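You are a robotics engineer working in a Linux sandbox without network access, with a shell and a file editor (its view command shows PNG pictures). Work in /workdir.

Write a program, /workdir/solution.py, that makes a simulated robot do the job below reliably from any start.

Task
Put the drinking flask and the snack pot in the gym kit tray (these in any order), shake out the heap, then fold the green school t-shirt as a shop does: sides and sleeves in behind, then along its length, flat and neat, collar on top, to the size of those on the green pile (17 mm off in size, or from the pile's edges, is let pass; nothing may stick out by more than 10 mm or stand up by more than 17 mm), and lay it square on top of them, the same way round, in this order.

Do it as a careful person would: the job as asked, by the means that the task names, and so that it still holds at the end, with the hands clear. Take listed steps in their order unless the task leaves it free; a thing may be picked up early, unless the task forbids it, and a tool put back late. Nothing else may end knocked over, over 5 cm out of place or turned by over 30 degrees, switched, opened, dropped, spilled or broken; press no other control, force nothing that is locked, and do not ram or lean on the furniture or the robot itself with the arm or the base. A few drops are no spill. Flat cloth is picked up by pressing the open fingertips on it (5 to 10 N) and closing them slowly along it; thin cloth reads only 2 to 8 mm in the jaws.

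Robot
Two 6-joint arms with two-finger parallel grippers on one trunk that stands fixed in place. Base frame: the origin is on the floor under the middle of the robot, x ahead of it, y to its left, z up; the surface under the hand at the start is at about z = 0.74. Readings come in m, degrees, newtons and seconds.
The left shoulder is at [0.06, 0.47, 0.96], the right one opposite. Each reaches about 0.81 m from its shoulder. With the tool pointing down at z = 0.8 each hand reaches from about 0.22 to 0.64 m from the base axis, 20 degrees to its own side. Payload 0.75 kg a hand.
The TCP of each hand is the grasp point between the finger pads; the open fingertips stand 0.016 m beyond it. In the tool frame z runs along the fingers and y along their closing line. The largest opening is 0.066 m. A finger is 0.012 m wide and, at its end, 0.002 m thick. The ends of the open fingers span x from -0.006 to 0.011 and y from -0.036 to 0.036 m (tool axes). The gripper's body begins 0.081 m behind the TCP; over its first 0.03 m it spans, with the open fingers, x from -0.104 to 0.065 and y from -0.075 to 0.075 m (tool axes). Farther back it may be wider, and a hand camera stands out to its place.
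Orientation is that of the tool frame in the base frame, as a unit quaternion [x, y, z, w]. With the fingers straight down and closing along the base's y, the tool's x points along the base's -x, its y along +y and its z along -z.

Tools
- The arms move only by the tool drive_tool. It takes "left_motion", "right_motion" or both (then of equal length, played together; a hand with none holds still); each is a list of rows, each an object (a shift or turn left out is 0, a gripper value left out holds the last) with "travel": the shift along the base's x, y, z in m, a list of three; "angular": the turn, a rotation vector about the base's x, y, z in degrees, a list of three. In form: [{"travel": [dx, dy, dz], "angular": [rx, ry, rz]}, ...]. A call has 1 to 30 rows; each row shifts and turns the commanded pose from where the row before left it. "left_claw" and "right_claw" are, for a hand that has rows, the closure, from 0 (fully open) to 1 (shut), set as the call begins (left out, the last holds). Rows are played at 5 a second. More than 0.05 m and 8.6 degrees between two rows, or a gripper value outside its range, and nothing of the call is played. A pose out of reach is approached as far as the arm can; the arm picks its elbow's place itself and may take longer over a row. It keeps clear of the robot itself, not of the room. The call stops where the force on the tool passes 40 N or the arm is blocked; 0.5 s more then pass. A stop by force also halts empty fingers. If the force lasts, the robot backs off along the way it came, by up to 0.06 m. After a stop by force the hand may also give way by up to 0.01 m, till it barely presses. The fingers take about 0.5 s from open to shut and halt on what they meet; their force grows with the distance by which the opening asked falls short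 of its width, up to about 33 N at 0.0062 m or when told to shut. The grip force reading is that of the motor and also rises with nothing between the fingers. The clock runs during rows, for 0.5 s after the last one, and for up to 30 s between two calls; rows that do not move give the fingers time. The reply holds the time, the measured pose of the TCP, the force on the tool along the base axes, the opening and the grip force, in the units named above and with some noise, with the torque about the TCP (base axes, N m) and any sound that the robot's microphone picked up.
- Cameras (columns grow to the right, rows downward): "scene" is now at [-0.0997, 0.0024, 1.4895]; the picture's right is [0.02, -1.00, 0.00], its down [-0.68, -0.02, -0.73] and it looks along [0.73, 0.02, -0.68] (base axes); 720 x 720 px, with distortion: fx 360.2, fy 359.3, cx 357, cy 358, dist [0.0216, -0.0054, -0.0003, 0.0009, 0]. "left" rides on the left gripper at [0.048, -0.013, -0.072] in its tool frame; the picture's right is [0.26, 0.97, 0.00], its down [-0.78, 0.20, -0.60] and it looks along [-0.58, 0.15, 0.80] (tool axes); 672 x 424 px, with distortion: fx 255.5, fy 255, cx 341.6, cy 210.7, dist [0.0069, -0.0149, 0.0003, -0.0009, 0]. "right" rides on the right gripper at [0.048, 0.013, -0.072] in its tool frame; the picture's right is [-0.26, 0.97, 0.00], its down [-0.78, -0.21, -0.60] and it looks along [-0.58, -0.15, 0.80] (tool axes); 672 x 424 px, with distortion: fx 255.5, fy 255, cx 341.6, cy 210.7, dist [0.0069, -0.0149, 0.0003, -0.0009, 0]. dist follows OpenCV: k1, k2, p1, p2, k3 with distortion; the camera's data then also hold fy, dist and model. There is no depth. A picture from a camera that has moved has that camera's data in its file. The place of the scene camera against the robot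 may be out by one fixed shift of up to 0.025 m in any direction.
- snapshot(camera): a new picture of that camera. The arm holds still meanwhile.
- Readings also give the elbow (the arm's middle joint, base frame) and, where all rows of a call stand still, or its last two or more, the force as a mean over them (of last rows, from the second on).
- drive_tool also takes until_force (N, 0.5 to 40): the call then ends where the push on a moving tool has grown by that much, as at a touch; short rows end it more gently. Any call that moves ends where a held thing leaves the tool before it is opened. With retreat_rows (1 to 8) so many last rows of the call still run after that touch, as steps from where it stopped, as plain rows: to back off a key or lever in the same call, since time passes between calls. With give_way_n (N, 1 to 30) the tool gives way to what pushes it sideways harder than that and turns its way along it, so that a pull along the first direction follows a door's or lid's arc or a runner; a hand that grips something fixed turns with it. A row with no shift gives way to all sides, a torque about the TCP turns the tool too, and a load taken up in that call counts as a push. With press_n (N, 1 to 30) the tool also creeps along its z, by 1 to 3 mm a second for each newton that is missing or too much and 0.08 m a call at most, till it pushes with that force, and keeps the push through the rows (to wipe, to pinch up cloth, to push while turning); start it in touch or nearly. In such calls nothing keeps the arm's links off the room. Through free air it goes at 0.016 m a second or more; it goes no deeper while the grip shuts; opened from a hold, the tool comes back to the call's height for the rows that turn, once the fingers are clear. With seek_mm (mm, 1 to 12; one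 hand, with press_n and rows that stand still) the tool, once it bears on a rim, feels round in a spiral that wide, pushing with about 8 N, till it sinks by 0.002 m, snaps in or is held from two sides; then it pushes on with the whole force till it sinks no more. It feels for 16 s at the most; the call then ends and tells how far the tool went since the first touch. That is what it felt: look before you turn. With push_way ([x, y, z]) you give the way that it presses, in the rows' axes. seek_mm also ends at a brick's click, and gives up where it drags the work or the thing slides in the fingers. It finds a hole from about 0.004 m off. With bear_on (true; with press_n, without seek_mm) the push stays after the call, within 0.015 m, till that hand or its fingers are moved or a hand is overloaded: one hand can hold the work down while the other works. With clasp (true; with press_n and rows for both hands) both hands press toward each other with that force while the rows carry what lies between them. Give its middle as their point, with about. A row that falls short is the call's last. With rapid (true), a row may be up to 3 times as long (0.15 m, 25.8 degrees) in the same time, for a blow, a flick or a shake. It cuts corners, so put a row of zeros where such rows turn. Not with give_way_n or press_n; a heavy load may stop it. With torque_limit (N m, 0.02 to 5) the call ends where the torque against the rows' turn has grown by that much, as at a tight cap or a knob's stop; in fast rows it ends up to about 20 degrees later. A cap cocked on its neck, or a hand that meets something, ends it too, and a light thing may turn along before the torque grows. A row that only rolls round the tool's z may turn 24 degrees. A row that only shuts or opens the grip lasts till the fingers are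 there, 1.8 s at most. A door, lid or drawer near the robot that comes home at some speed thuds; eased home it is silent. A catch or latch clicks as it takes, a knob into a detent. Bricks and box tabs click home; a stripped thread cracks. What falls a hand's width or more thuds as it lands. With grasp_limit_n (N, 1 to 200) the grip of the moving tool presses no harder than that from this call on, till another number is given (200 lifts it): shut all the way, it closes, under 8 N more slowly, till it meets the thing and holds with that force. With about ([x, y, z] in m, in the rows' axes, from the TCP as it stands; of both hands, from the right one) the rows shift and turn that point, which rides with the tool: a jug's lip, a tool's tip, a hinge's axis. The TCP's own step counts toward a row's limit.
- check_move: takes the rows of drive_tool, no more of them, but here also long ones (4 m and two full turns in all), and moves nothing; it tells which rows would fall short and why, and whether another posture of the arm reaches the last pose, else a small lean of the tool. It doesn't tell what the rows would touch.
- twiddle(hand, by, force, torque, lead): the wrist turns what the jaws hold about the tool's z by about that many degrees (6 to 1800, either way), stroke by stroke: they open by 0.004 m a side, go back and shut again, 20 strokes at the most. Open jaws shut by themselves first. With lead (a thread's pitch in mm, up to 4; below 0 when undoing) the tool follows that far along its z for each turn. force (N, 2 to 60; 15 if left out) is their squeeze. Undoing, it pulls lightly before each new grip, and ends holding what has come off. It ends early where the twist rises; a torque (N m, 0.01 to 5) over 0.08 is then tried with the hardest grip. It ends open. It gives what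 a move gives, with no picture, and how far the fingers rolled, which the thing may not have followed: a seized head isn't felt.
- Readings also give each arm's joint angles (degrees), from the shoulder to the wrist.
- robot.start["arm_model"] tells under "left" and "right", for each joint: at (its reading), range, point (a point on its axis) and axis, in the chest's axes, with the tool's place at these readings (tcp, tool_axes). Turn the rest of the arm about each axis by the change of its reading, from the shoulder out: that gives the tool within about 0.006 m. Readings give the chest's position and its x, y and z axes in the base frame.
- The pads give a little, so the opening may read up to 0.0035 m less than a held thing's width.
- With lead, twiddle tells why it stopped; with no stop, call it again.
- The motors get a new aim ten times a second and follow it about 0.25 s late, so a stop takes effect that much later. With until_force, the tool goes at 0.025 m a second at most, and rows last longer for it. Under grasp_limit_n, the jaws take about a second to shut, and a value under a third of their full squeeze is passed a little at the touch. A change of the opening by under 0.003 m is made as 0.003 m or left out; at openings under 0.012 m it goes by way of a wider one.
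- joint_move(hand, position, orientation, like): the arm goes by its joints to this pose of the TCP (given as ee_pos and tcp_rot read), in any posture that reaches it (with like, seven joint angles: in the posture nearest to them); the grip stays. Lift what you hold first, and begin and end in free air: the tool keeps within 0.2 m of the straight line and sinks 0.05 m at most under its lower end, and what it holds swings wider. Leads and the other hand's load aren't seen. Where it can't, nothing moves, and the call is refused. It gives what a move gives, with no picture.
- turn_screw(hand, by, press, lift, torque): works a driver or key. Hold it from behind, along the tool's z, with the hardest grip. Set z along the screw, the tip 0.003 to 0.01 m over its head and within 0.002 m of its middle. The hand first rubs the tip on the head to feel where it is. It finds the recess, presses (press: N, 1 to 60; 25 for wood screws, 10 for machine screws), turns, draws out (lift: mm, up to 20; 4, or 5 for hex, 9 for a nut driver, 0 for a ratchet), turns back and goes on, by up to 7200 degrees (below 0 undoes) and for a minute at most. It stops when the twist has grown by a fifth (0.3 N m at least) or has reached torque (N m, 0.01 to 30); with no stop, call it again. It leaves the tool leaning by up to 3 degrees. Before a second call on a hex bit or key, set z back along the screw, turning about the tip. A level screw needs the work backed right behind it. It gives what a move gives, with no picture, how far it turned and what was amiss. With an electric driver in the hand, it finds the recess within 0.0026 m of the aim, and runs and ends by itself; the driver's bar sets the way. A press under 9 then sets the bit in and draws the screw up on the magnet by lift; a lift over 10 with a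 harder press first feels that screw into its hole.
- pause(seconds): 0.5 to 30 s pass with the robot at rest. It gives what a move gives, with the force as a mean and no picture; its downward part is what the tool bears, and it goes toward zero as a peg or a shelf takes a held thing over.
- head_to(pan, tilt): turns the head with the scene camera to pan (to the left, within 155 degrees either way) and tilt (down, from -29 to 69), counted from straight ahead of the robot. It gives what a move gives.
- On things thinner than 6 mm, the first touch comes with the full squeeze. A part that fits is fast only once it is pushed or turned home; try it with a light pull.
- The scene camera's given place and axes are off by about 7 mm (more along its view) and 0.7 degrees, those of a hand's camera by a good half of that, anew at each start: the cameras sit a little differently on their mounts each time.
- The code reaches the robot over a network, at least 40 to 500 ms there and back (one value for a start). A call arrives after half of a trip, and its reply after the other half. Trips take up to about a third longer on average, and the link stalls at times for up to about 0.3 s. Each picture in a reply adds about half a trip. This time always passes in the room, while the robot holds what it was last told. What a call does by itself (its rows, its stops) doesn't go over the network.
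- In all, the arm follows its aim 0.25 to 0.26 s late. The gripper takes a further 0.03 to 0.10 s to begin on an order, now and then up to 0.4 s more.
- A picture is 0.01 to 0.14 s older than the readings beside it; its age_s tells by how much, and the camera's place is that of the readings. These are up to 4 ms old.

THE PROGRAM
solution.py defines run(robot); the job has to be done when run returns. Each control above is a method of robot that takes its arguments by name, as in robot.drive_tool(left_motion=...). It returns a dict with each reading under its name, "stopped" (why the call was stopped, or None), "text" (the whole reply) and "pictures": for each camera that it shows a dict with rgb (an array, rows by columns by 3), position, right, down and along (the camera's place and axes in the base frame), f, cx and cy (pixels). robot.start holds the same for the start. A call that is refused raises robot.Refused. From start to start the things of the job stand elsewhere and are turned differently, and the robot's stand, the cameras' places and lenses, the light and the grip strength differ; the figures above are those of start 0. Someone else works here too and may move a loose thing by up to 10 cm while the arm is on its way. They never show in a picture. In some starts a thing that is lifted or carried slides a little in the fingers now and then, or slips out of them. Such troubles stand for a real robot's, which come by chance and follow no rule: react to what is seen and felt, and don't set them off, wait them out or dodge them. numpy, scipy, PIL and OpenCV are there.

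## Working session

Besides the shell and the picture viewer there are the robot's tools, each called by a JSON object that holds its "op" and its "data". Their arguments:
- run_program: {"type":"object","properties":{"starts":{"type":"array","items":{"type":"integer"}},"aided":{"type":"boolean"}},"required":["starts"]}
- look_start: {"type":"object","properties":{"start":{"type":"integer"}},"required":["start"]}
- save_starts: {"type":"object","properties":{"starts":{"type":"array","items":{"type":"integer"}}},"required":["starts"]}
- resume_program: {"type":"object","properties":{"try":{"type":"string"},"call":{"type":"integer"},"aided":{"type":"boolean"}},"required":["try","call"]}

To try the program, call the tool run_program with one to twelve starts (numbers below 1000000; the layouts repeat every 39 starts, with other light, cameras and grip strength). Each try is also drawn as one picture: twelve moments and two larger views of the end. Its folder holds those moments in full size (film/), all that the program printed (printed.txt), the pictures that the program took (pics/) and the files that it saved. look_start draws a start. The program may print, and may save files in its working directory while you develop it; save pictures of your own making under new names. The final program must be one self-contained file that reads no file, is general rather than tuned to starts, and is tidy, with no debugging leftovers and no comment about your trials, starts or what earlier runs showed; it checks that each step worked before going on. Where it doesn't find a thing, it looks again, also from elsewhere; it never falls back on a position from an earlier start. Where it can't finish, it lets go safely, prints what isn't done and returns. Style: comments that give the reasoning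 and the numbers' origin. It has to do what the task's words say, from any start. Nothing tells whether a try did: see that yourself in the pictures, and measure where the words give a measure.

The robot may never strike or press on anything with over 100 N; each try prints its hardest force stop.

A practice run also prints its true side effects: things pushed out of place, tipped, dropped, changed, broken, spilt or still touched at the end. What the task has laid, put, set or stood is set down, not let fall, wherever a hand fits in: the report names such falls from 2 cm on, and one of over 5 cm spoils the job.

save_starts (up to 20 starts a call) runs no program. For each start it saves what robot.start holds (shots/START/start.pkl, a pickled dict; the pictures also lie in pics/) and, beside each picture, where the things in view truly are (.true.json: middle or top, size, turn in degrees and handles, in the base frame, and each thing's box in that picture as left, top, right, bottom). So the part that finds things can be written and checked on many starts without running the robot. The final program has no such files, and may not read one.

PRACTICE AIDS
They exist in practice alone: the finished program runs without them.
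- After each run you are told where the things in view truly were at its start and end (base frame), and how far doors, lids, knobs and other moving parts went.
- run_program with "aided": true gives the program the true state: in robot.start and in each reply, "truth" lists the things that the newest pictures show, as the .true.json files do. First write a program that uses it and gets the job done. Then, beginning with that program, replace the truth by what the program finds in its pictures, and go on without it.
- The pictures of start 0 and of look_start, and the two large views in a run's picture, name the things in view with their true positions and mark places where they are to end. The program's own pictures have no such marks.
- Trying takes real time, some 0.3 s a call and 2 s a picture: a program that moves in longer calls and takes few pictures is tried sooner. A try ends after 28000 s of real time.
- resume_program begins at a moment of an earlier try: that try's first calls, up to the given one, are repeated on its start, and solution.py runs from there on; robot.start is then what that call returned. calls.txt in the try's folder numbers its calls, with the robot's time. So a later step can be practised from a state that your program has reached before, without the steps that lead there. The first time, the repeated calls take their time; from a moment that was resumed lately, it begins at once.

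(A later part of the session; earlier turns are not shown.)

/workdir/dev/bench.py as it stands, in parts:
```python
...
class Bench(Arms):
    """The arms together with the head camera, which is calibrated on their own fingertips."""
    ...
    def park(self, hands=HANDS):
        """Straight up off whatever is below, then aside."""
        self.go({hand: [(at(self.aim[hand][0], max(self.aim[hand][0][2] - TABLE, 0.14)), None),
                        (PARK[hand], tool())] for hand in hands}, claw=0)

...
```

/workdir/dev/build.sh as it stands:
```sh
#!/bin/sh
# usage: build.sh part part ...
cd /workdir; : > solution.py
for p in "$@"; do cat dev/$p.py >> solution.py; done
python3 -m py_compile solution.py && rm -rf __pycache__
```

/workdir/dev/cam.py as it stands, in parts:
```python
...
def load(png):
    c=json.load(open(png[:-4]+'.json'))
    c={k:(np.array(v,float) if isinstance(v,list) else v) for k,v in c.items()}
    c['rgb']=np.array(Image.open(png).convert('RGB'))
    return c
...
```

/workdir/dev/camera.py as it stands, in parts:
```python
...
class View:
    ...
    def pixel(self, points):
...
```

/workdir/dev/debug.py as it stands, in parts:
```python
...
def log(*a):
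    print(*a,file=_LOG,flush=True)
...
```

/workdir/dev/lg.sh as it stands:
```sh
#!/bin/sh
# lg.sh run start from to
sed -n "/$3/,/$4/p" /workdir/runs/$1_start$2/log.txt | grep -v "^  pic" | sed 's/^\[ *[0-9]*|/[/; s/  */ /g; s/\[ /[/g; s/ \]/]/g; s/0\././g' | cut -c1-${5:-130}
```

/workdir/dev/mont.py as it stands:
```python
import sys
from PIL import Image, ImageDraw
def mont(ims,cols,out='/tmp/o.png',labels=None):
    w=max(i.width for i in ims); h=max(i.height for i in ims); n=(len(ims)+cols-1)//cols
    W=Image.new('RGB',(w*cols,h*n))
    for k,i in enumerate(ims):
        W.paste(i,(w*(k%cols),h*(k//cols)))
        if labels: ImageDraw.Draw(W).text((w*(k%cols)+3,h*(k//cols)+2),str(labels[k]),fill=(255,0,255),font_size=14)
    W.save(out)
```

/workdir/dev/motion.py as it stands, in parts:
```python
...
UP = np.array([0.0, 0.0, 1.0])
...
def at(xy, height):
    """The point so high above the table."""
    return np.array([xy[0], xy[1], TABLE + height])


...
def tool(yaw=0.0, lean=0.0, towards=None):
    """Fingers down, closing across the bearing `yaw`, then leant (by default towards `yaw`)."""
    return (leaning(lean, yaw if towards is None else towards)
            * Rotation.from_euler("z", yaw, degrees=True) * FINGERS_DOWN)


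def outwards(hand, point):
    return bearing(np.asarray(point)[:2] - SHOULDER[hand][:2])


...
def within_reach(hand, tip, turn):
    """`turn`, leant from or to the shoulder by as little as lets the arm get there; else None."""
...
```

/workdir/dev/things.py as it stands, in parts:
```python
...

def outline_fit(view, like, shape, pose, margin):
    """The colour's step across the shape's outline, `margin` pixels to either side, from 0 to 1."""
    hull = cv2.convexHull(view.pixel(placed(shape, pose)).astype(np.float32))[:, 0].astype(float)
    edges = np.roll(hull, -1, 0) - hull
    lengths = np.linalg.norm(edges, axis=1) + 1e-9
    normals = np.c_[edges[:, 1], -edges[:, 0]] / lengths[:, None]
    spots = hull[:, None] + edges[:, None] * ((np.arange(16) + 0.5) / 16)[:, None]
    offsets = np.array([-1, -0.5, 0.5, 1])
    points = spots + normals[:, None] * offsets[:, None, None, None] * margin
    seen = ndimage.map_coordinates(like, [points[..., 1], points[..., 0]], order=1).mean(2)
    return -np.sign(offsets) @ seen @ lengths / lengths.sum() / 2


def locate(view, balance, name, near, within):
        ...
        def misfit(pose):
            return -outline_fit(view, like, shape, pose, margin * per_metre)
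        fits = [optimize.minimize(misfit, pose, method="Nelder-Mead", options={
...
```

```bash
cd /workdir; for r in 009_start40 010_start39; do echo == $r; cat runs/$r/log.txt | sed 's/  */ /g; s/\[ /[/g; s/ \]/]/g; s/ 0\./ ./g; s/\[0\./[./g' | cut -c1-330 | grep -v "^ File\|^ *\^\|^ *~\|^ try\|^Trace\|^ bench\|^ raise\|^ got"; done
```

```text
== 009_start40
wall 16:23:17
[2| 4.2] park L [.329 .402 .963] e=[-1 2 3] l=1 F=[8 -3 2] w=66.1 R [.329 -0.423 .965] e=[-1 -3 5] l=1 F=[-3 -1 2] w=66.1
[5| 7.4] run L [.33 .44 .751] e=[0 0 9] l=1 F=[1 0 3] w=42.0 R [.319 -0.083 .746] e=[-1 -3 4] l=1 F=[0 3 3] w=42.0
[7| 8.8] press l [.3298 .4394 .7464] e=[-0.2 -0.6 4.4] F=[2. -1. 5.] w=42.0 r [.3192 -0.0825 .7418] e=[-0.8 -2.5 -0.2] F=[-2. -2. 14.] w=42.0
[8| 10.3] press l [.3295 .4396 .7426] e=[-0.5 -0.4 .6] F=[1. 1. 4.] w=42.0 r [.3192 -0.0825 .7418] e=[-0.8 -2.5 -0.2] F=[-0. . 8.] w=42.0
[10| 11.9] close l [.3278 .4394 .7397] e=[-2.2 -0.6 -2.3] F=[-4. 2. 8.] w=0.0 r [.3194 -0.0826 .741] e=[-0.6 -2.6 -1.] F=[. 1. 6.] w=0.0
[11| 13.3] pause l [.3279 .4394 .7397] e=[-2.1 -0.6 -2.3] F=[-3. . 9.] w=0.0 r [.3194 -0.0826 .741] e=[-0.6 -2.6 -1.] F=[. . 7.] w=0.0
[13| 14.6] run L [.322 .441 .821] e=[-8 1 -9] l=1 F=[-1 -1 -5] w=0.0 R [.317 -0.087 .81] e=[-3 -7 -20] l=2 F=[0 1 -6] w=0.0
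[14| 15.8] run L [.329 .441 .771] e=[-1 1 1] l=1 F=[2 -1 4] w=42.7 R [.321 -0.083 .766] e=[1 -3 -4] l=1 F=[0 2 4] w=42.3
[15| 17.3] one l [.3289 .4407 .7402] e=[-1.1 .7 -29.8] F=[-4. 1. 28.] w=42.7 r [.3219 -0.0826 .7415] e=[1.9 -2.6 -28.5] F=[-7. -9. 26.] w=42.3
[17| 18.7] close l [.3298 .4582 .7393] e=[-0.2 18.2 -0.7] F=[-6. 16. 24.] w=0.0 r [.3038 -0.0717 .7407] e=[-16.2 8.3 .7] F=[-13. -8. 27.] w=0.0
[18| 20.0] run L [.324 .442 .818] e=[-6 2 -12] l=1 F=[-1 0 -5] w=0.0 R [.318 -0.088 .806] e=[-2 -8 -24] l=2 F=[0 1 -5] w=0.0
[19| 21.2] run L [.33 .441 .766] e=[0 1 -4] l=1 F=[1 1 3] w=42.3 R [.321 -0.082 .762] e=[1 -2 -8] l=1 F=[1 2 3] w=42.3
[22| 24.3] park L [.328 .403 .948] e=[-2 3 -12] l=1 F=[1 0 -5] w=66.1 R [.336 -0.422 .949] e=[6 -2 -11] l=1 F=[8 1 -1] w=66.1
[25| 28.3] run L [.676 .421 .741] e=[0 0 0] l=12 F=[0 0 4] w=41.6 R [.555 -0.031 .748] e=[0 0 0] l=22 F=[-4 -4 1] w=42.0 stopped in row 14 (left hand): the force on the tool passed its limit at 40 N (the readings are from after the stop); the commanded pose is now the measured one
 b.go({h:[(at(G[h],.11),T[h]),(at(G[h],.002),None)] for h in HANDS},claw=.36)
<run_path>.Trouble: a move was stopped: stopped in row 14 (left hand): the force on the tool passed its limit at 40 N (the readings are from after the stop); the commanded pose is now the measured one

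== 010_start39
wall 16:24:29
[2| 3.7] park L [.331 .4 .963] e=[1 0 3] l=0 F=[8 -2 2] w=66.0 R [.329 -0.419 .961] e=[-1 1 1] l=0 F=[8 2 2] w=66.0
[5| 6.5] run L [.33 .44 .752] e=[0 0 10] l=1 F=[2 0 4] w=42.0 R [.318 -0.081 .744] e=[-2 -1 2] l=1 F=[0 1 2] w=42.0
[7| 7.6] press l [.3292 .4399 .7464] e=[-0.8 -0.1 4.4] F=[. . 4.] w=42.0 r [.3192 -0.0803 .7418] e=[-0.8 -0.3 -0.2] F=[-3. -4. 17.] w=42.0
[8| 8.8] press l [.3293 .4399 .7422] e=[-0.7 -0.1 .2] F=[1. -1. 4.] w=42.0 r [.3191 -0.0804 .7419] e=[-0.9 -0.4 -0.1] F=[-1. -1. 5.] w=42.0
[9| 10.3] close l [.3294 .44 .742] e=[-0.6 -0. .] F=[3. -1. 3.] w=0.0 r [.3195 -0.0816 .7413] e=[-0.5 -1.6 -0.7] F=[2. 4. 5.] w=0.0
[10| 11.4] pause l [.3292 .44 .7419] e=[-0.8 -0. -0.1] F=[2. 1. 2.] w=0.0 r [.3195 -0.0816 .7413] e=[-0.5 -1.6 -0.7] F=[2. 2. 6.] w=0.0
[11| 12.4] run L [.322 .441 .823] e=[-8 1 -7] l=1 F=[-1 0 -6] w=0.0 R [.316 -0.088 .814] e=[-4 -8 -16] l=1 F=[-1 0 -5] w=0.0
[13| 13.4] run L [.329 .441 .77] e=[-1 1 0] l=1 F=[2 0 3] w=42.0 R [.319 -0.082 .771] e=[-1 -2 1] l=1 F=[1 2 3] w=42.3
[14| 14.6] one l [.3294 .4407 .7397] e=[-0.6 .7 -30.3] F=[-5. 1. 29.] w=42.0 r [.3197 -0.0811 .7419] e=[-0.3 -1.1 -28.1] F=[-3. -5. 21.] w=42.0
[14| 15.6] close l [.3319 .4577 .7399] e=[1.9 17.7 -0.1] F=[1. . 6.] w=0.0 r [.3377 -0.0934 .7413] e=[17.7 -13.4 1.3] F=[1. . 1.] w=0.0 stopped in row 1 (left hand): the force on the tool passed its limit at 40 N (the readings are from after the stop); the commanded pose is now the measured one
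[15| 16.5] run L [.329 .457 .824] e=[-1 17 -6] l=1 F=[-1 1 -6] w=0.0 R [.337 -0.096 .821] e=[17 -16 -9] l=1 F=[0 0 -7] w=0.0
[16| 18.0] run L [.334 .457 .774] e=[4 17 4] l=2 F=[3 -1 5] w=42.5 R [.34 -0.091 .778] e=[20 -11 8] l=1 F=[1 1 4] w=42.8
[20| 20.8] park L [.331 .419 .954] e=[1 19 -6] l=0 F=[2 0 -6] w=66.0 R [.352 -0.429 .963] e=[22 -9 3] l=1 F=[6 1 -2] w=65.8
[22| 24.2] run L [.683 .436 .744] e=[3 16 2] l=13 F=[-3 0 11] w=42.0 R [.568 -0.042 .747] e=[18 -12 5] l=22 F=[3 2 3] w=42.8
[24| 25.4] press l [.6827 .4358 .7437] e=[2.7 15.8 1.7] F=[-6. . 8.] w=42.0 r [.5679 -0.0423 .7436] e=[17.9 -12.3 1.6] F=[-17. -14. 11.] w=42.5
[25| 26.6] press l [.6827 .4358 .7436] e=[2.7 15.8 1.6] F=[-9. 1. 10.] w=42.0 r [.5679 -0.0423 .7435] e=[17.9 -12.3 1.5] F=[-9. -7. 8.] w=42.5
[26| 27.6] close l [.6816 .4179 .7433] e=[1.6 -2.1 1.3] F=[. -3. 9.] w=0.0 r [.5773 -0.0534 .743] e=[27.3 -23.4 1.] F=[-11. -12. 8.] w=0.0
[27| 28.7] pause l [.6816 .4179 .7433] e=[1.6 -2.1 1.3] F=[-0. -4. 8.] w=0.0 r [.5773 -0.0534 .743] e=[27.3 -23.4 1.] F=[-10. -11. 8.] w=0.0
[28| 29.9] run L [.677 .439 .806] e=[-3 19 -24] l=11 F=[0 0 -5] w=0.0 R [.561 -0.045 .807] e=[11 -15 -23] l=20 F=[-1 -1 -4] w=0.0
[30| 31.0] run L [.682 .437 .766] e=[2 17 -4] l=13 F=[4 0 3] w=42.0 R [.568 -0.042 .77] e=[18 -12 0] l=22 F=[0 2 3] w=42.8
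[31| 32.1] one l [.6825 .4375 .7438] e=[2.5 17.5 -26.2] F=[1. . 2.] w=42.0 r [.5682 -0.0418 .7437] e=[18.2 -11.8 -26.3] F=[9. 8. 2.] w=42.5 stopped in row 3 (left hand): the force on the tool passed its limit at 40 N (the readings are from after the stop); the commanded pose is now the measured one
[33| 33.8] close l [.6823 .4356 .7438] e=[2.3 15.6 3.8] F=[4. -1. 1.] w=0.0 r [.568 -0.0425 .7436] e=[18. -12.5 3.6] F=[. . -1.] w=0.0
[33| 34.8] run L [.68 .436 .818] e=[0 16 -12] l=12 F=[2 -1 -6] w=0.0 R [.565 -0.043 .817] e=[15 -13 -13] l=20 F=[2 1 -7] w=0.0
[34| 35.8] run L [.685 .436 .784] e=[5 16 14] l=14 F=[2 0 4] w=42.0 R [.569 -0.04 .784] e=[19 -10 14] l=23 F=[1 1 4] w=42.8
[38| 39.0] park L [.34 .418 .973] e=[10 18 13] l=2 F=[7 -1 0] w=66.0 R [.354 -0.427 .974] e=[24 -7 14] l=1 F=[8 1 2] w=65.8
wall 16:25:06
```

```bash
cd /workdir; dev/lg.sh 008 51 fix ONE 120 | head -48; python3 - <<'E'
import pickle,numpy as np
P=pickle.load(open('/workdir/runs/008_start51/pics.pkl','rb'))
for p in P[:10]:
    t={x['name']:x for x in p['truth']}
    print(p['file'],[(n[:5],t[n]['centre'],t[n].get('turn_deg')) for n in ('snack pot','drinking flask') if n in t])
print(t.get('snack pot'))
E
```

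```text
fix [1.8 19.9 3.8 4.7 8.4 1.8] {'left': array([.3, -2.5, .]), 'right': array([-.4, 1.3, .])}
[11.0] park L [.332 .4 .965] e=[2 0 5] l=1 F=[8 0 3] w=66.0 R [.332 -.419 .962] e=[2 1 2] l=0 F=[7 1 1] w=66.0
 locate tray [.612 -.34 2.018] q=.78 err [-2. 2.]
 locate pot [.561 -.215 .987] q=.87 err [-4. 1.]
 locate flask [.656 -.214 24.381] q=.48 err [3. .]
[13.9] take R [.507 -.221 .888] e=[-6 -5 -2] l=22 F=[-7 -6 0] w=66.0
 locate pot [.561 -.216 .961] q=.87 err [-4. .]
 locate tray [.612 -.34 2.197] q=.58 err [-2. 2.]
[16.4] take R [.567 -.212 .752] e=[-8 -2 -3] l=21 F=[-11 -6 4] w=66.0
[17.4] settle R [.568 -.213 .752] e=[-7 0 -6] l=22 F=[0 1 0] w=66.0
[19.0] take R [.569 -.214 .752] e=[-7 -1 -6] l=21 F=[2 2 1] w=47.9
[2.3] set_down R [.565 -.217 .798] e=[-3 -2 -15] l=21 F=[12 8 -7] w=47.9
[22.4] set_down R [.587 -.337 .799] e=[-5 -3 -14] l=21 F=[14 4 -5] w=47.9
 locate tray [.61 -.34 1.473] q=.56 err [-4. 2.]
[24.3] set_down R [.594 -.332 .756] e=[-2 0 4] l=22 F=[-6 -1 8] w=47.3
[26.2] set_down R [.594 -.332 .756] e=[-2 0 4] l=22 F=[2 1 0] w=62.9
[27.8] stow R [.558 -.337 .89] e=[-6 -3 -17] l=20 F=[0 0 -5] w=62.9
[29.0] take R [.617 -.231 .885] e=[-5 -2 -5] l=22 F=[-13 -6 -1] w=66.0
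 locate flask [.656 -.213 21.33] q=.52 err [3. 1.]
 locate tray [.611 -.34 1.625] q=.78 err [-3. 2.]
[31.3] take R [.663 -.211 .777] e=[-6 -4 -6] l=21 F=[-17 -8 2] w=66.0
[32.2] settle R [.663 -.211 .777] e=[-4 -3 -12] l=21 F=[-5 -2 0] w=66.0
[33.8] take R [.662 -.211 .777] e=[-5 -3 -12] l=21 F=[-13 -6 0] w=42.2
[35.1] set_down R [.657 -.212 .814] e=[-5 -2 -25] l=20 F=[17 7 -4] w=42.2
[37.4] set_down R [.647 -.362 .827] e=[-5 -2 -20] l=20 F=[19 3 -4] w=42.2
 locate tray [.611 -.34 1.867] q=.66 err [-3. 2.]
[39.6] set_down R [.656 -.36 .781] e=[-1 -2 3] l=22 F=[-2 -1 8] w=42.2
[41.7] set_down R [.656 -.361 .781] e=[-1 -2 3] l=22 F=[-4 -1 1] w=56.1
[43.2] stow R [.622 -.371 .886] e=[-6 2 -21] l=20 F=[0 1 -6] w=56.1
[45.7] park L [.329 .4 .965] e=[-1 0 5] l=1 F=[2 0 0] w=66.0 R [.333 -.421 .961] e=[3 -1 1] l=1 F=[9 0 1] w=66.0
 locate tray [.611 -.339 2.034] q=.64 err [-3. 3.]
 locate pot [.597 -.341 11.571] q=.29 err [3. -5.]
[47.9] find L [.329 .399 .97] e=[-1 -1 10] l=1 F=[1 0 4] w=66.0 R [.33 -.421 .966] e=[0 -1 6] l=1 F=[1 0 4] w=66.0
 locate pot [.597 -.341 11.318] q=.29 err [3. -5.]
[49.5] find L [.328 .399 1.04] e=[-2 -1 0] l=1 F=[0 0 -6] w=66.0 R [.328 -.42 1.035] e=[-2 0 -5] l=1 F=[0 0 -6] w=66.0
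 locate pot [.565 -.343 7.165] q=.29 err [-2. -7.]
[51.2] find L [.329 .399 1.123] e=[-1 -1 3] l=1 F=[-6 0 -6] w=66.0 R [.329 -.42 1.119] e=[-1 0 -1] l=0 F=[-7 -1 -7] w=66
STOW FAILED the pot is not to be seen
[52.9] park L [.33 .399 .971] e=[0 -1 11] l=1 F=[2 -1 4] w=66.0 R [.33 -.42 .966] e=[0 0 6] l=1 F=[1 0 3] w=66.0
 locate pile [.37 -.294 2.542] q=.59 err [-5. 6.]
ONE [.406 .256]
003_scene.png [('snack', [0.565, -0.216, 0.762], None), ('drink', [0.653, -0.214, 0.797], None)]
005_scene.png [('snack', [0.565, -0.216, 0.762], None), ('drink', [0.653, -0.214, 0.797], None)]
007_scene.png [('snack', [0.565, -0.216, 0.762], None), ('drink', [0.653, -0.214, 0.797], None)]
009_scene.png [('snack', [0.565, -0.216, 0.762], None), ('drink', [0.653, -0.214, 0.797], None)]
016_scene.png [('snack', [0.553, -0.337, 0.81], None), ('drink', [0.653, -0.214, 0.797], None)]
022_scene.png [('snack', [0.567, -0.336, 0.78], None), ('drink', [0.653, -0.214, 0.797], None)]
029_scene.png [('snack', [0.567, -0.336, 0.78], None), ('drink', [0.638, -0.369, 0.847], None)]
035_scene.png [('snack', [0.567, -0.336, 0.78], None), ('drink', [0.648, -0.367, 0.801], None)]
037_scene.png [('snack', [0.567, -0.336, 0.78], None), ('drink', [0.648, -0.367, 0.801], None)]
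039_scene.png [('snack', [0.567, -0.336, 0.78], None), ('drink', [0.648, -0.367, 0.801], None)]
{'name': 'snack pot', 'centre': [0.567, -0.336, 0.78], 'size': [0.05, 0.064, 0.033], 'yaw': -89.0, 'tilt': 31, 'foot_top_z': [0.749, 0.811]}
```

```bash
cd /workdir; cat > /tmp/m2.py <<'E'
import sys; sys.path.insert(0,'/workdir/dev')
from mont import *
import glob,os
ims=[];L=[]
for s,ks in ((51,(3,4,5,6,7)),(42,(5,6,7,8,9)),(43,(3,4,5,6,7)),(74,(3,4,5,6,7)),(58,(3,4,5,6,7))):
    fs=sorted(glob.glob(f'/workdir/runs/008_start{s}/pics/*_scene.png'))
    for k in ks:
        f=fs[k+1]
        ims.append(Image.open(f).crop((405,290,535,400)).resize((260,220),Image.LANCZOS)); L.append(f'{s} {os.path.basename(f)[:3]}')
mont(ims,5,'/tmp/o.png',L)
E
python3 /tmp/m2.py
```

```text
(no output)
```

View /tmp/o.png

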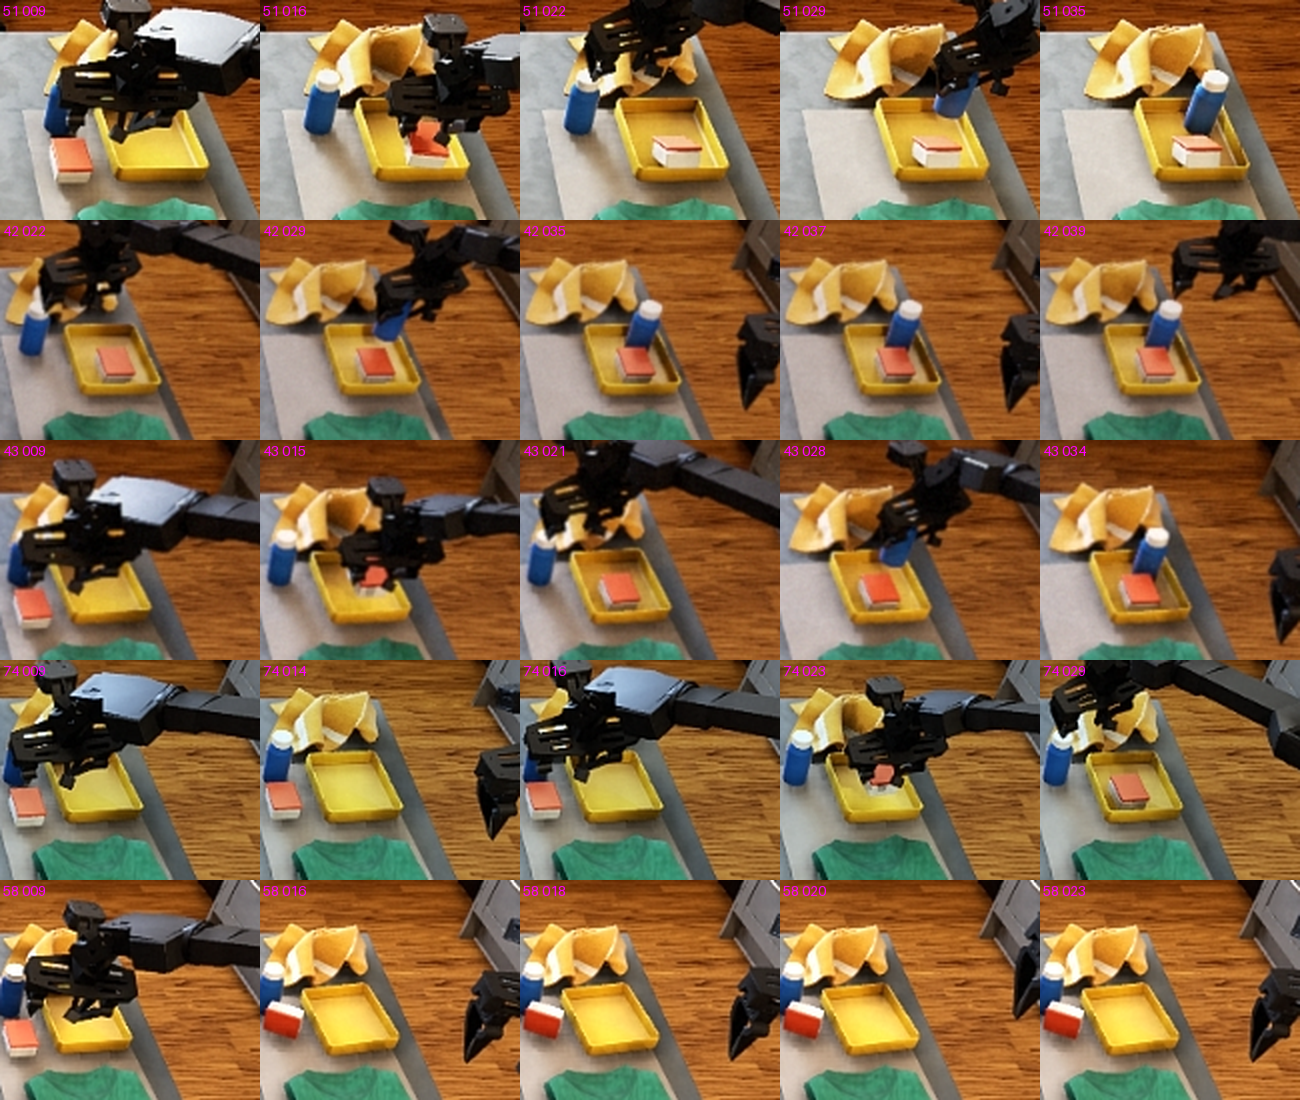

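```bash
cd /workdir; dev/lg.sh 008 74 fix set_down 120 | head -22; dev/lg.sh 008 58 fix park.*park 120 | head -12; cat runs/008_start58/pics/000_right.json; python3 - <<'E'
import sys; sys.path.insert(0,'/workdir/dev')
from mont import *
ims=[Image.open(f'/workdir/runs/008_start{s}/pics/000_{c}.png') for s in (58,74) for c in ('left','right')]
mont(ims,2)
E
```

```text
fix [-11.9 -5.2 -11.4 -5.7 6.8 2.] {'left': array([-. , .4, .]), 'right': array([.7, -. , .])}
[1.3] park L [.331 .4 .962] e=[1 0 2] l=1 F=[9 -2 1] w=65.9 R [.331 -.419 .962] e=[1 1 2] l=1 F=[9 3 0] w=65.9
 locate tray [.619 -.338 5.725] q=.75 err [1. 2.]
 locate pot [.558 -.216 5.394] q=.77 err [-4. 1.]
 locate flask [.654 -.209 3.639] q=.62 err [4. 1.]
[12.9] take R [.506 -.224 .888] e=[-4 -3 -2] l=21 F=[-8 -5 0] w=65.9
 locate pot [.558 -.216 5.456] q=.78 err [-4. 1.]
 locate tray [.619 -.338 4.857] q=.55 err [1. 2.]
[15.1] take R [.571 -.207 .779] e=[0 3 24] l=23 F=[-19 -9 26] w=65.9
[16.7] stow R [.538 -.216 .89] e=[-2 -5 -17] l=21 F=[1 0 -6] w=65.9
[18.9] park L [.33 .4 .962] e=[0 0 2] l=1 F=[5 -1 1] w=65.9 R [.335 -.42 .961] e=[5 0 1] l=1 F=[7 3 0] w=65.9
 locate tray [.619 -.338 5.511] q=.75 err [1. 2.]
 locate pot [.574 -.211 5.801] q=.82 err [-4. 1.]
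 locate flask [.664 -.211 6.642] q=.53 err [14. -1.]
[21.5] take R [.519 -.218 .888] e=[-6 -3 -2] l=21 F=[-8 -6 0] w=65.9
 locate pot [.574 -.211 5.843] q=.83 err [-4. 1.]
 locate tray [.619 -.338 4.825] q=.61 err [1. 2.]
[23.8] take R [.582 -.208 .754] e=[-7 -2 -1] l=22 F=[-10 -5 3] w=65.9
[24.6] settle R [.583 -.208 .753] e=[-4 0 -3] l=22 F=[5 2 -1] w=65.9
[26.1] take R [.583 -.209 .753] e=[-4 -1 -3] l=22 F=[4 3 2] w=48.1
[27.3] set_down R [.577 -.213 .796] e=[-6 -4 -19] l=21 F=[5 2 -7] w=48.1
fix [-6.5 -18.4 2.3 5. 3.7 -2.3] {'left': array([-2.5, -1.4, .]), 'right': array([3. , 2.5, .])}
[11.7] park L [.328 .397 .964] e=[-2 -3 4] l=1 F=[7 -1 1] w=66.0 R [.332 -.417 .961] e=[2 3 1] l=1 F=[7 1 0] w=66.0
 locate tray [.609 -.341 5.471] q=.72 err [-7. -1.]
 locate pot [.553 -.219 4.797] q=.74 err [-8. -3.]
 locate flask [.647 -.212 4.08] q=.55 err [-2. -2.]
[14.6] take R [.495 -.226 .888] e=[-9 -3 -2] l=21 F=[-7 -4 1] w=66.0
 locate pot [.552 -.219 4.439] q=.76 err [-9. -3.]
 locate tray [.608 -.341 5.244] q=.49 err [-8. -1.]
[17.3] take R [.559 -.191 .766] e=[-11 23 11] l=23 F=[-7 2 11] w=66.0
[18.4] settle R [.563 -.211 .753] e=[-6 28 9] l=23 F=[9 11 7] w=64.8
[19.8] take R [.566 -.234 .746] e=[-3 5 2] l=22 F=[-3 -1 4] w=.0
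[21.3] stow R [.529 -.241 .89] e=[-7 -4 -17] l=20 F=[0 0 -6] w=66.0
{"position": [0.2964, -0.2252, 1.1526], "right": [0.2547, 0.967, -0.0127], "down": [0.7804, -0.1977, 0.5932], "along": [0.5712, -0.161, -0.8049], "f": 255.5, "cx": 341.6, "cy": 210.7, "fy": 255.0, "dist": [0.0069, -0.0149, 0.0003, -0.0009, 0], "model": "radial", "age_s": 0.096}
```

View /tmp/o.png

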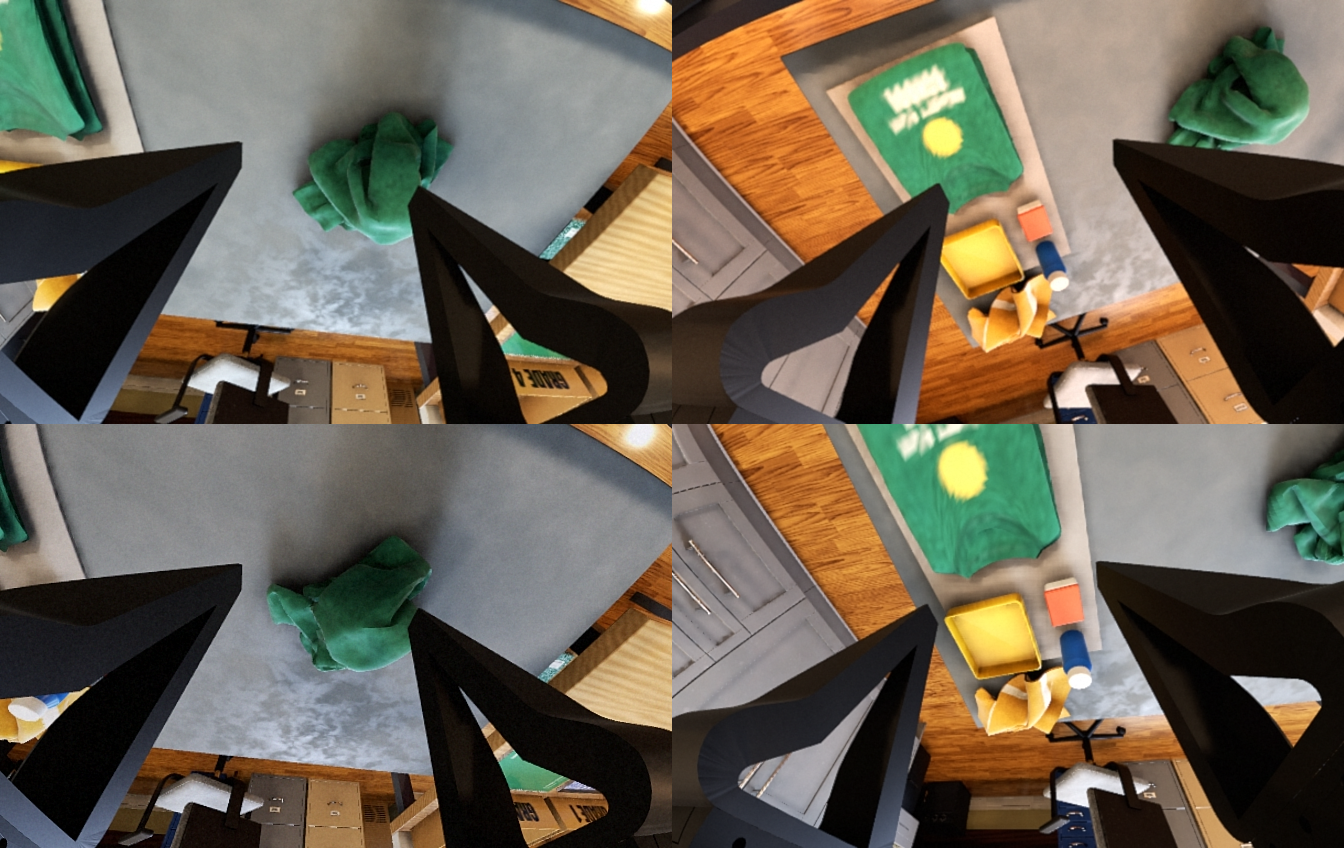

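```bash
cd /workdir; cat > dev/e7.py <<'E'

import re
@guarded
def run(robot):
    b=Bench(robot); b.park()
    def rel(h,p,t):
        a=b.aim[h]; d=(p-t.apply(UP)*.016)-(a[0]-a[1].apply(UP)*.016)
        return [dict(travel=(d*(1,1,0)).tolist(),angular=(t*a[1].inv()).as_rotvec(degrees=True).tolist()),dict(travel=[0,0,d[2]])]
    first=True
    for h,y,z,yaw,lean in [('right',y,z,yaw,lean) for y,z in ((-.12,-.008),(.1,-.008),(-.31,.05)) for yaw,lean in ((0,0),(30,0),(60,0),(90,0),(0,-15),(70,30),(90,30),(0,20),(0,40))]+[('left',y,-.008,yaw,lean) for y in (.25,0.) for yaw,lean in ((0,0),(-45,0),(-90,0),(-60,25),(-90,25),(0,25))]+[('right',-.12,z,0,0) for z in (.02,.04,.06,.08)]:
        t=tool(yaw,lean); p=at((.32,y),z)
        rows=rel(h,p,t)+[dict(travel=[-.01,0,0])]*14
        r=robot.check_move(**{h+'_motion':rows}); tx=r['text'] if isinstance(r,dict) else str(r)
        if first: log(tx[:600]); first=False
        m=re.search(r'row (\d+):([^;]*)',tx)
        log(h,y,z,yaw,lean,('x=%.2f'%(.32-.01*(int(m[1])-2)),m[2][:60]) if m else tx[:80])
    for y in (-.15,0.05,.23):
      for xr,xl,lr,ll in ((.295,.445,0,0),(.295,.445,25,25),(.295,.445,40,40),(.445,.295,25,25)):
        M={}
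        for h,x,l in (('right',xr,lr),('left',xl,ll)):
            p=at((x,y),0); t=within_reach(h,p,tool(outwards(h,p),l))
            if t is None: M=None; break
            M[h+'_motion']=rel(h,p,t)
        log(y,xr,xl,lr,ll,M and robot.check_move(**M)['text'][:260].replace('\n',' '))
E
dev/build.sh motion camera things bench stow cloth handle debug e7
```

```text
(no output)
```

{"op": "run_program", "data": {"starts": [0], "aided": true}}

```text
start 0: the program ran to its end; ended at 13 s after 49 calls; force stops 0; side effects: none; picture: runs/011_start0/film.png
truly, at the start (base frame, m): drinking flask middle [0.669, -0.246, 0.797], turned -93.0 degrees; gym tray top [0.62, -0.371, 0.75], turned -93.0 degrees; snack pot middle [0.581, -0.242, 0.762], turned -93.0 degrees; green school t-shirt middle [0.457, 0.141, 0.772], its own corners (two of the hem, then the upper outer ends) [[0.536, 0.145, 0.741], [0.464, 0.137, 0.741], [0.408, 0.239, 0.741], [0.512, 0.064, 0.741]], the middle of its top edge [0.373, 0.163, 0.745], 21% lying open; folded green t-shirt middle [0.385, -0.311, 0.777], turned -92.0 degrees; folded green t-shirt middle [0.395, -0.31, 0.756], turned -94.0 degrees; pile board middle [0.485, -0.312, 0.743], turned -93.0 degrees; gym kit tray middle [0.62, -0.371, 0.761], turned -93.0 degrees
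truly, at the end (base frame, m): drinking flask middle [0.669, -0.246, 0.797], turned -93.0 degrees; gym tray top [0.62, -0.371, 0.75], turned -93.0 degrees; snack pot middle [0.581, -0.242, 0.762], turned -93.0 degrees; green school t-shirt middle [0.457, 0.141, 0.772], its own corners (two of the hem, then the upper outer ends) [[0.536, 0.145, 0.741], [0.464, 0.137, 0.741], [0.408, 0.239, 0.741], [0.512, 0.064, 0.741]], the middle of its top edge [0.373, 0.163, 0.745], 21% lying open; folded green t-shirt middle [0.385, -0.311, 0.777], turned -92.0 degrees; folded green t-shirt middle [0.395, -0.31, 0.756], turned -94.0 degrees; pile board middle [0.485, -0.312, 0.743], turned -93.0 degrees; gym kit tray middle [0.62, -0.371, 0.761], turned -93.0 degrees
```

```bash
cd /workdir; cat runs/011_start0/log.txt | cut -c1-330
```

```text
[   3|  2.5] park         L [0.328 0.398 0.966] e=[-2 -2  6] l=0 F=[ 8 -3  3] w=66.1 R [ 0.33  -0.42   0.963] e=[0 0 3] l=0 F=[8 3 2] w=66.1
right hand would fall short: row 11, 12, 13, 14, 15, 16 (row 11: the arm would meet the robot's body; short by 0.012 m and 0.0 degrees; no clear posture reaches the last pose from here)
right -0.12 -0.008 0 0 ('x=0.23', " the arm would meet the robot's body")
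right -0.12 -0.008 30 0 ('x=0.23', " the arm would meet the robot's body")
right -0.12 -0.008 60 0 ('x=0.24', " the arm would meet the robot's body")
right -0.12 -0.008 90 0 ('x=0.24', " the arm would meet the robot's body")
right -0.12 -0.008 0 -15 ('x=0.20', " the arm would meet the robot's body")
right -0.12 -0.008 70 30 ('x=0.26', " the arm would meet the robot's body")
right -0.12 -0.008 90 30 ('x=0.24', " the arm would meet the robot's body")
right -0.12 -0.008 0 20 ('x=0.27', " the arm would meet the robot's body")
right -0.12 -0.008 0 40 ('x=0.31', " the arm would meet the robot's body")
right 0.1 -0.008 0 0 ('x=0.33', ' the arm is stretched')
right 0.1 -0.008 30 0 ('x=0.33', ' the arm is stretched')
right 0.1 -0.008 60 0 ('x=0.33', ' the arm is stretched')
right 0.1 -0.008 90 0 ('x=0.33', ' the arm is stretched')
right 0.1 -0.008 0 -15 ('x=0.33', ' the arm is stretched')
right 0.1 -0.008 70 30 ('x=0.26', " the arm would meet the robot's body")
right 0.1 -0.008 90 30 ('x=0.24', " the arm would meet the robot's body")
right 0.1 -0.008 0 20 ('x=0.33', ' the arm is stretched')
right 0.1 -0.008 0 40 ('x=0.28', " the arm would meet the robot's body")
right -0.31 0.05 0 0 ('x=0.19', " the arm would meet the robot's body")
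right -0.31 0.05 30 0 ('x=0.21', " the arm would meet the robot's body")
right -0.31 0.05 60 0 ('x=0.22', " the arm would meet the robot's body")
right -0.31 0.05 90 0 ('x=0.22', " the arm would meet the robot's body")
right -0.31 0.05 0 -15 ('x=0.18', " the arm would meet the robot's body")
right -0.31 0.05 70 30 ('x=0.24', " the arm would meet the robot's body")
right -0.31 0.05 90 30 ('x=0.23', " the arm would meet the robot's body")
right -0.31 0.05 0 20 ('x=0.20', " the arm would meet the robot's body")
right -0.31 0.05 0 40 ('x=0.28', " the arm would meet the robot's body")
left 0.25 -0.008 0 0 ('x=0.23', " the arm would meet the robot's body")
left 0.25 -0.008 -45 0 ('x=0.23', " the arm would meet the robot's body")
left 0.25 -0.008 -90 0 ('x=0.24', " the arm would meet the robot's body")
left 0.25 -0.008 -60 25 ('x=0.26', " the arm would meet the robot's body")
left 0.25 -0.008 -90 25 ('x=0.24', " the arm would meet the robot's body")
left 0.25 -0.008 0 25 ('x=0.27', " the arm would meet the robot's body")
left 0.0 -0.008 0 0 ('x=0.23', " the arm would meet the robot's body")
left 0.0 -0.008 -45 0 ('x=0.23', " the arm would meet the robot's body")
left 0.0 -0.008 -90 0 ('x=0.24', " the arm would meet the robot's body")
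left 0.0 -0.008 -60 25 ('x=0.26', " the arm would meet the robot's body")
left 0.0 -0.008 -90 25 ('x=0.24', " the arm would meet the robot's body")
left 0.0 -0.008 0 25 ('x=0.27', " the arm would meet the robot's body")
right -0.12 0.02 0 0 ('x=0.20', " the arm would meet the robot's body")
right -0.12 0.04 0 0 ('x=0.19', " the arm would meet the robot's body")
right -0.12 0.06 0 0 ('x=0.18', " the arm would meet the robot's body")
right -0.12 0.08 0 0 ('x=0.18', " the arm would meet the robot's body")
-0.15 0.295 0.445 0 0 None
-0.15 0.295 0.445 25 25 None
-0.15 0.295 0.445 40 40 None
-0.15 0.445 0.295 25 25 every row is in reach
0.05 0.295 0.445 0 0 left hand would fall short: row 1 (row 1: the arm is stretched; short by 0.005 m and 1.0 degrees; another posture of the arm reaches the last pose) right hand would fall short: row 1 (row 1: the arm is stretched; short by 0.004 m and 0.0 degrees; another postu
0.05 0.295 0.445 25 25 every row is in reach
0.05 0.295 0.445 40 40 every row is in reach
0.05 0.445 0.295 25 25 every row is in reach
0.23 0.295 0.445 0 0 None
0.23 0.295 0.445 25 25 None
0.23 0.295 0.445 40 40 None
0.23 0.445 0.295 25 25 None
```

```bash
cd /workdir; cat dev/cam.py | head -30; cat > dev/off.py <<'E'
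"""Offline helpers: load the build's namespace and a run's pictures."""
import sys,os,json,pickle,glob
import numpy as np, cv2
from PIL import Image, ImageDraw
sys.path.insert(0,'/workdir/dev')
from mont import mont
def load(*parts):
    ns={}
    exec(compile(''.join(open(f'/workdir/dev/{p}.py').read() for p in parts),'build','exec'),ns); return ns
def picture(path):
    d=json.load(open(path[:-4]+'.json')); d['rgb']=np.array(Image.open(path).convert('RGB')); return d
def rundir(run,start): return glob.glob(f'/workdir/runs/{int(run):03d}_start{start}')[0]
def cal(d): return pickle.load(open(d+'/cal.pkl','rb'))
def plan(ns,view,x=(0.19,0.80),y=(-0.45,0.5),h=0.005,px=0.001,grid=0.05):
    """top view, x up, y left"""
    xs=np.arange(x[1],x[0],-px); ys=np.arange(y[1],y[0],-px)
    X,Y=np.meshgrid(xs,ys,indexing='ij')
    pix=view.pixel(np.stack([X,Y,np.full_like(X,.74+h)],-1)).astype(np.float32)
    im=Image.fromarray(cv2.remap(view.rgb,pix[...,0],pix[...,1],cv2.INTER_CUBIC)); d=ImageDraw.Draw(im)
    to=lambda p:((y[1]-p[1])/px,(x[1]-p[0])/px)
    if grid:
        for gx in np.arange(np.ceil(x[0]/grid)*grid,x[1],grid):
            for gy in np.arange(np.ceil(y[0]/grid)*grid,y[1],grid):
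                u,v=to((gx,gy)); d.ellipse((u-1,v-1,u+1,v+1),fill=(255,0,0))
            d.text((2,to((gx,0))[1]-5),'%.2f'%gx,fill=(255,255,0))
        for gy in np.arange(np.ceil(y[0]/grid/2)*grid*2,y[1],grid*2): d.text((to((0,gy))[0]-10,im.height-12),'%.1f'%gy,fill=(255,255,0))
    return im,d,to
E
cat > /tmp/m3.py <<'E'
import sys; sys.path.insert(0,'/workdir/dev')
from off import *
ns=load('motion','camera','things')
ims=[]
for s,k in ((51,69),(53,62),(39,71),(42,79)):
    d=rundir(8,s); v=ns['View'](picture(f'{d}/pics/{k:03d}_scene.png'),cal(d)[0])
    ims.append(plan(ns,v,(0.19,0.6),(-0.2,0.45))[0])
mont(ims,2)
E
python3 /tmp/m3.py
```

```text
import numpy as np, cv2, json, pickle
from PIL import Image
def load(png):
    c=json.load(open(png[:-4]+'.json'))
    c={k:(np.array(v,float) if isinstance(v,list) else v) for k,v in c.items()}
    c['rgb']=np.array(Image.open(png).convert('RGB'))
    return c
def project(c,P):
    P=np.asarray(P,float); d=P-c['position']
    z=d@c['along']; x=d@c['right']/z; y=d@c['down']/z
    k1,k2,p1,p2,k3=c['dist']; r=x*x+y*y; g=1+k1*r+k2*r*r+k3*r**3
    return np.stack([c['f']*(x*g+2*p1*x*y+p2*(r+2*x*x))+c['cx'], c['fy']*(y*g+p1*(r+2*y*y)+2*p2*x*y)+c['cy']],-1)
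def ortho(c,z=0.74,x=(0.1,1.0),y=(-0.6,0.65),res=0.001):
    X,Y=np.meshgrid(np.arange(x[1],x[0],-res),np.arange(y[1],y[0],-res),indexing='ij')
    uv=project(c,np.stack([X,Y,np.full_like(X,z)],-1)).astype(np.float32)
    return cv2.remap(c['rgb'],uv[...,0],uv[...,1],cv2.INTER_CUBIC)
def grid(im,x=(0.1,1.0),y=(-0.6,0.65),res=0.001):
    im=im.copy()
    for gx in np.arange(np.ceil(x[0]*10)/10,x[1],0.1):
        r=int(round((x[1]-gx)/res)); cv2.line(im,(0,r),(im.shape[1],r),(255,255,255),1); cv2.putText(im,'%.1f'%gx,(2,r-2),0,0.5,(255,255,0),1)
    for gy in np.arange(np.ceil(y[0]*10)/10,y[1],0.1):
        r=int(round((y[1]-gy)/res)); cv2.line(im,(r,0),(r,im.shape[0]),(255,255,255),1); cv2.putText(im,'%.1f'%gy,(r+2,14),0,0.5,(255,255,0),1)
    return im
```

View /tmp/o.png

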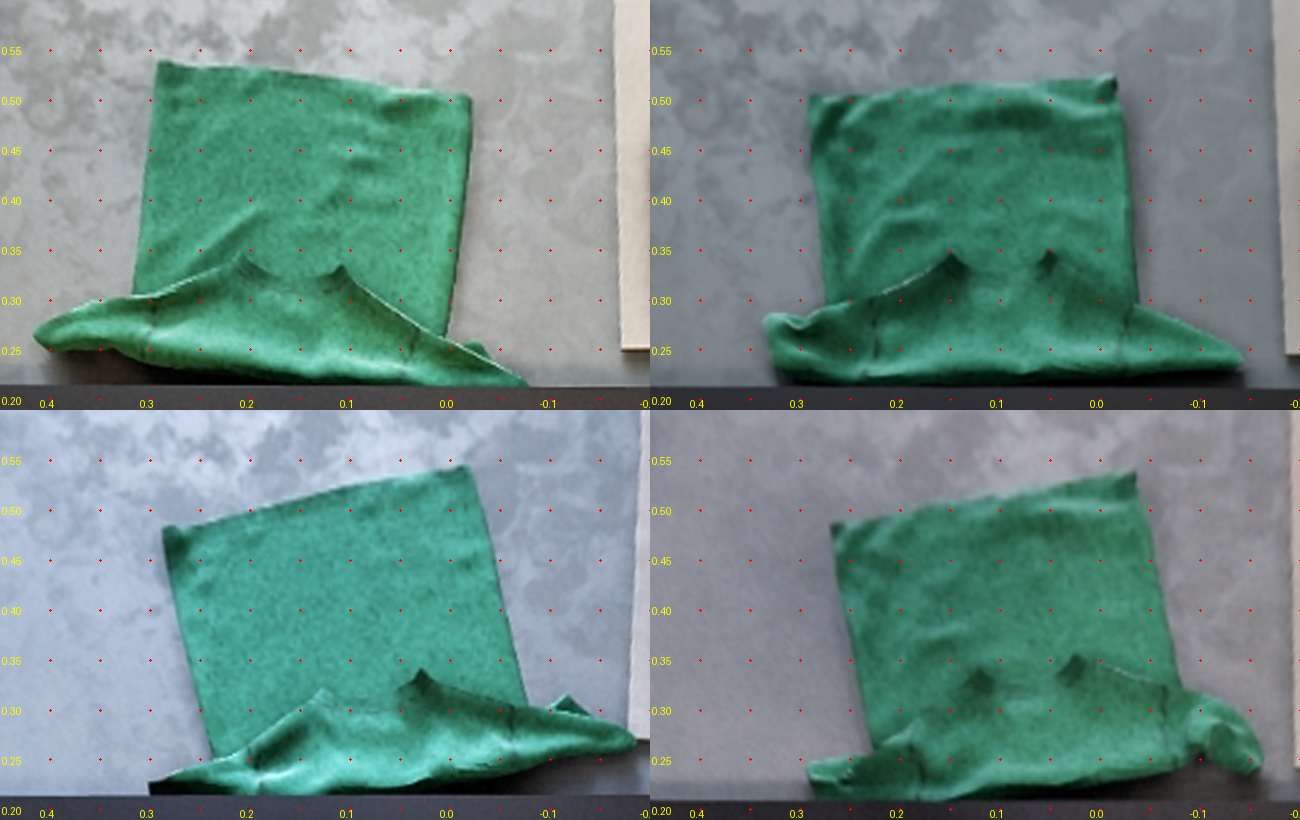

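```bash
cd /workdir/dev; python3 - <<'E'
import re
s=open('things.py').read()
s=s.replace('''def outline_fit(view, like, shape, pose, margin):
    """The colour's step across the shape's outline, `margin` pixels to either side, from 0 to 1."""''','''def outline_fit(view, like, shape, pose, margin, footless):
    """The colour's step across the shape's outline, `margin` pixels to either side, from 0 to 1.
    `footless` leaves out the lower edge, for a thing that may stand behind another."""''')
s=s.replace('''    spots = hull[:, None] + edges''','''    lengths = lengths * (normals[:, 1] < 0.6) if footless else lengths
    spots = hull[:, None] + edges''')
s=s.replace("margin * per_metre)","margin * per_metre, name == \"flask\")")
open('things.py','w').write(s)
E
cat > /tmp/t_loc.py <<'E'
import sys; sys.path.insert(0,'/workdir/dev')
from off import *
ns=load('motion','camera','things')
for s in (39,40,42,43,51,53,58,74):
    d=rundir(8,s); fix,off,bal=cal(d); P=pickle.load(open(d+'/pics.pkl','rb')); o=[]
    for p in [P[2]]+[q for q in P if q['reply']['right_ee_pos'][1]<-0.4][-1:]:
        v=ns['View'](picture(d+'/pics/'+p['file']),fix); t={x['name']:x for x in p['truth']}['drinking flask']
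        for n in ('flask','lying flask'):
            pose,q=ns['locate'](v,bal,n,(0.52,-0.28),0.28); o.append(f"{n[0]} q={q:.2f} {np.round((pose[:2]-t['centre'][:2])*1000)}")
        o.append(f"z={t['centre'][2]} |")
    print(s,*o)
E
python3 /tmp/t_loc.py
```

```text
39 f q=0.45 [-7.  1.] l q=0.58 [11. -4.] z=0.797 | f q=0.41 [-3.  7.] l q=0.41 [ 35. -16.] z=0.801 |
40 f q=0.51 [-3.  5.] l q=0.63 [15.  0.] z=0.797 | f q=0.34 [3. 8.] l q=0.36 [ 42. -14.] z=0.801 |
42 f q=0.41 [-9.  1.] l q=0.52 [13. -3.] z=0.797 | f q=0.24 [-30.  23.] l q=0.39 [ 4. -7.] z=0.772 |
43 f q=0.39 [-20.  11.] l q=0.46 [14. -4.] z=0.797 | f q=0.23 [24. -6.] l q=0.33 [ 49. -19.] z=0.801 |
51 f q=0.42 [-12.   9.] l q=0.53 [14. -3.] z=0.797 | f q=0.31 [-8.  1.] l q=0.31 [ 25. -14.] z=0.801 |
53 f q=0.46 [-20.   8.] l q=0.57 [10. -3.] z=0.797 | f q=0.29 [-6.  5.] l q=0.37 [ 39. -21.] z=0.801 |
58 f q=0.54 [-19.   3.] l q=0.59 [10. -5.] z=0.797 | f q=0.42 [-21.   2.] l q=0.42 [ 8. -6.] z=0.797 |
74 f q=0.60 [-6.  4.] l q=0.67 [16. -2.] z=0.797 | f q=0.30 [-0.  7.] l q=0.37 [ 45. -16.] z=0.801 |
```

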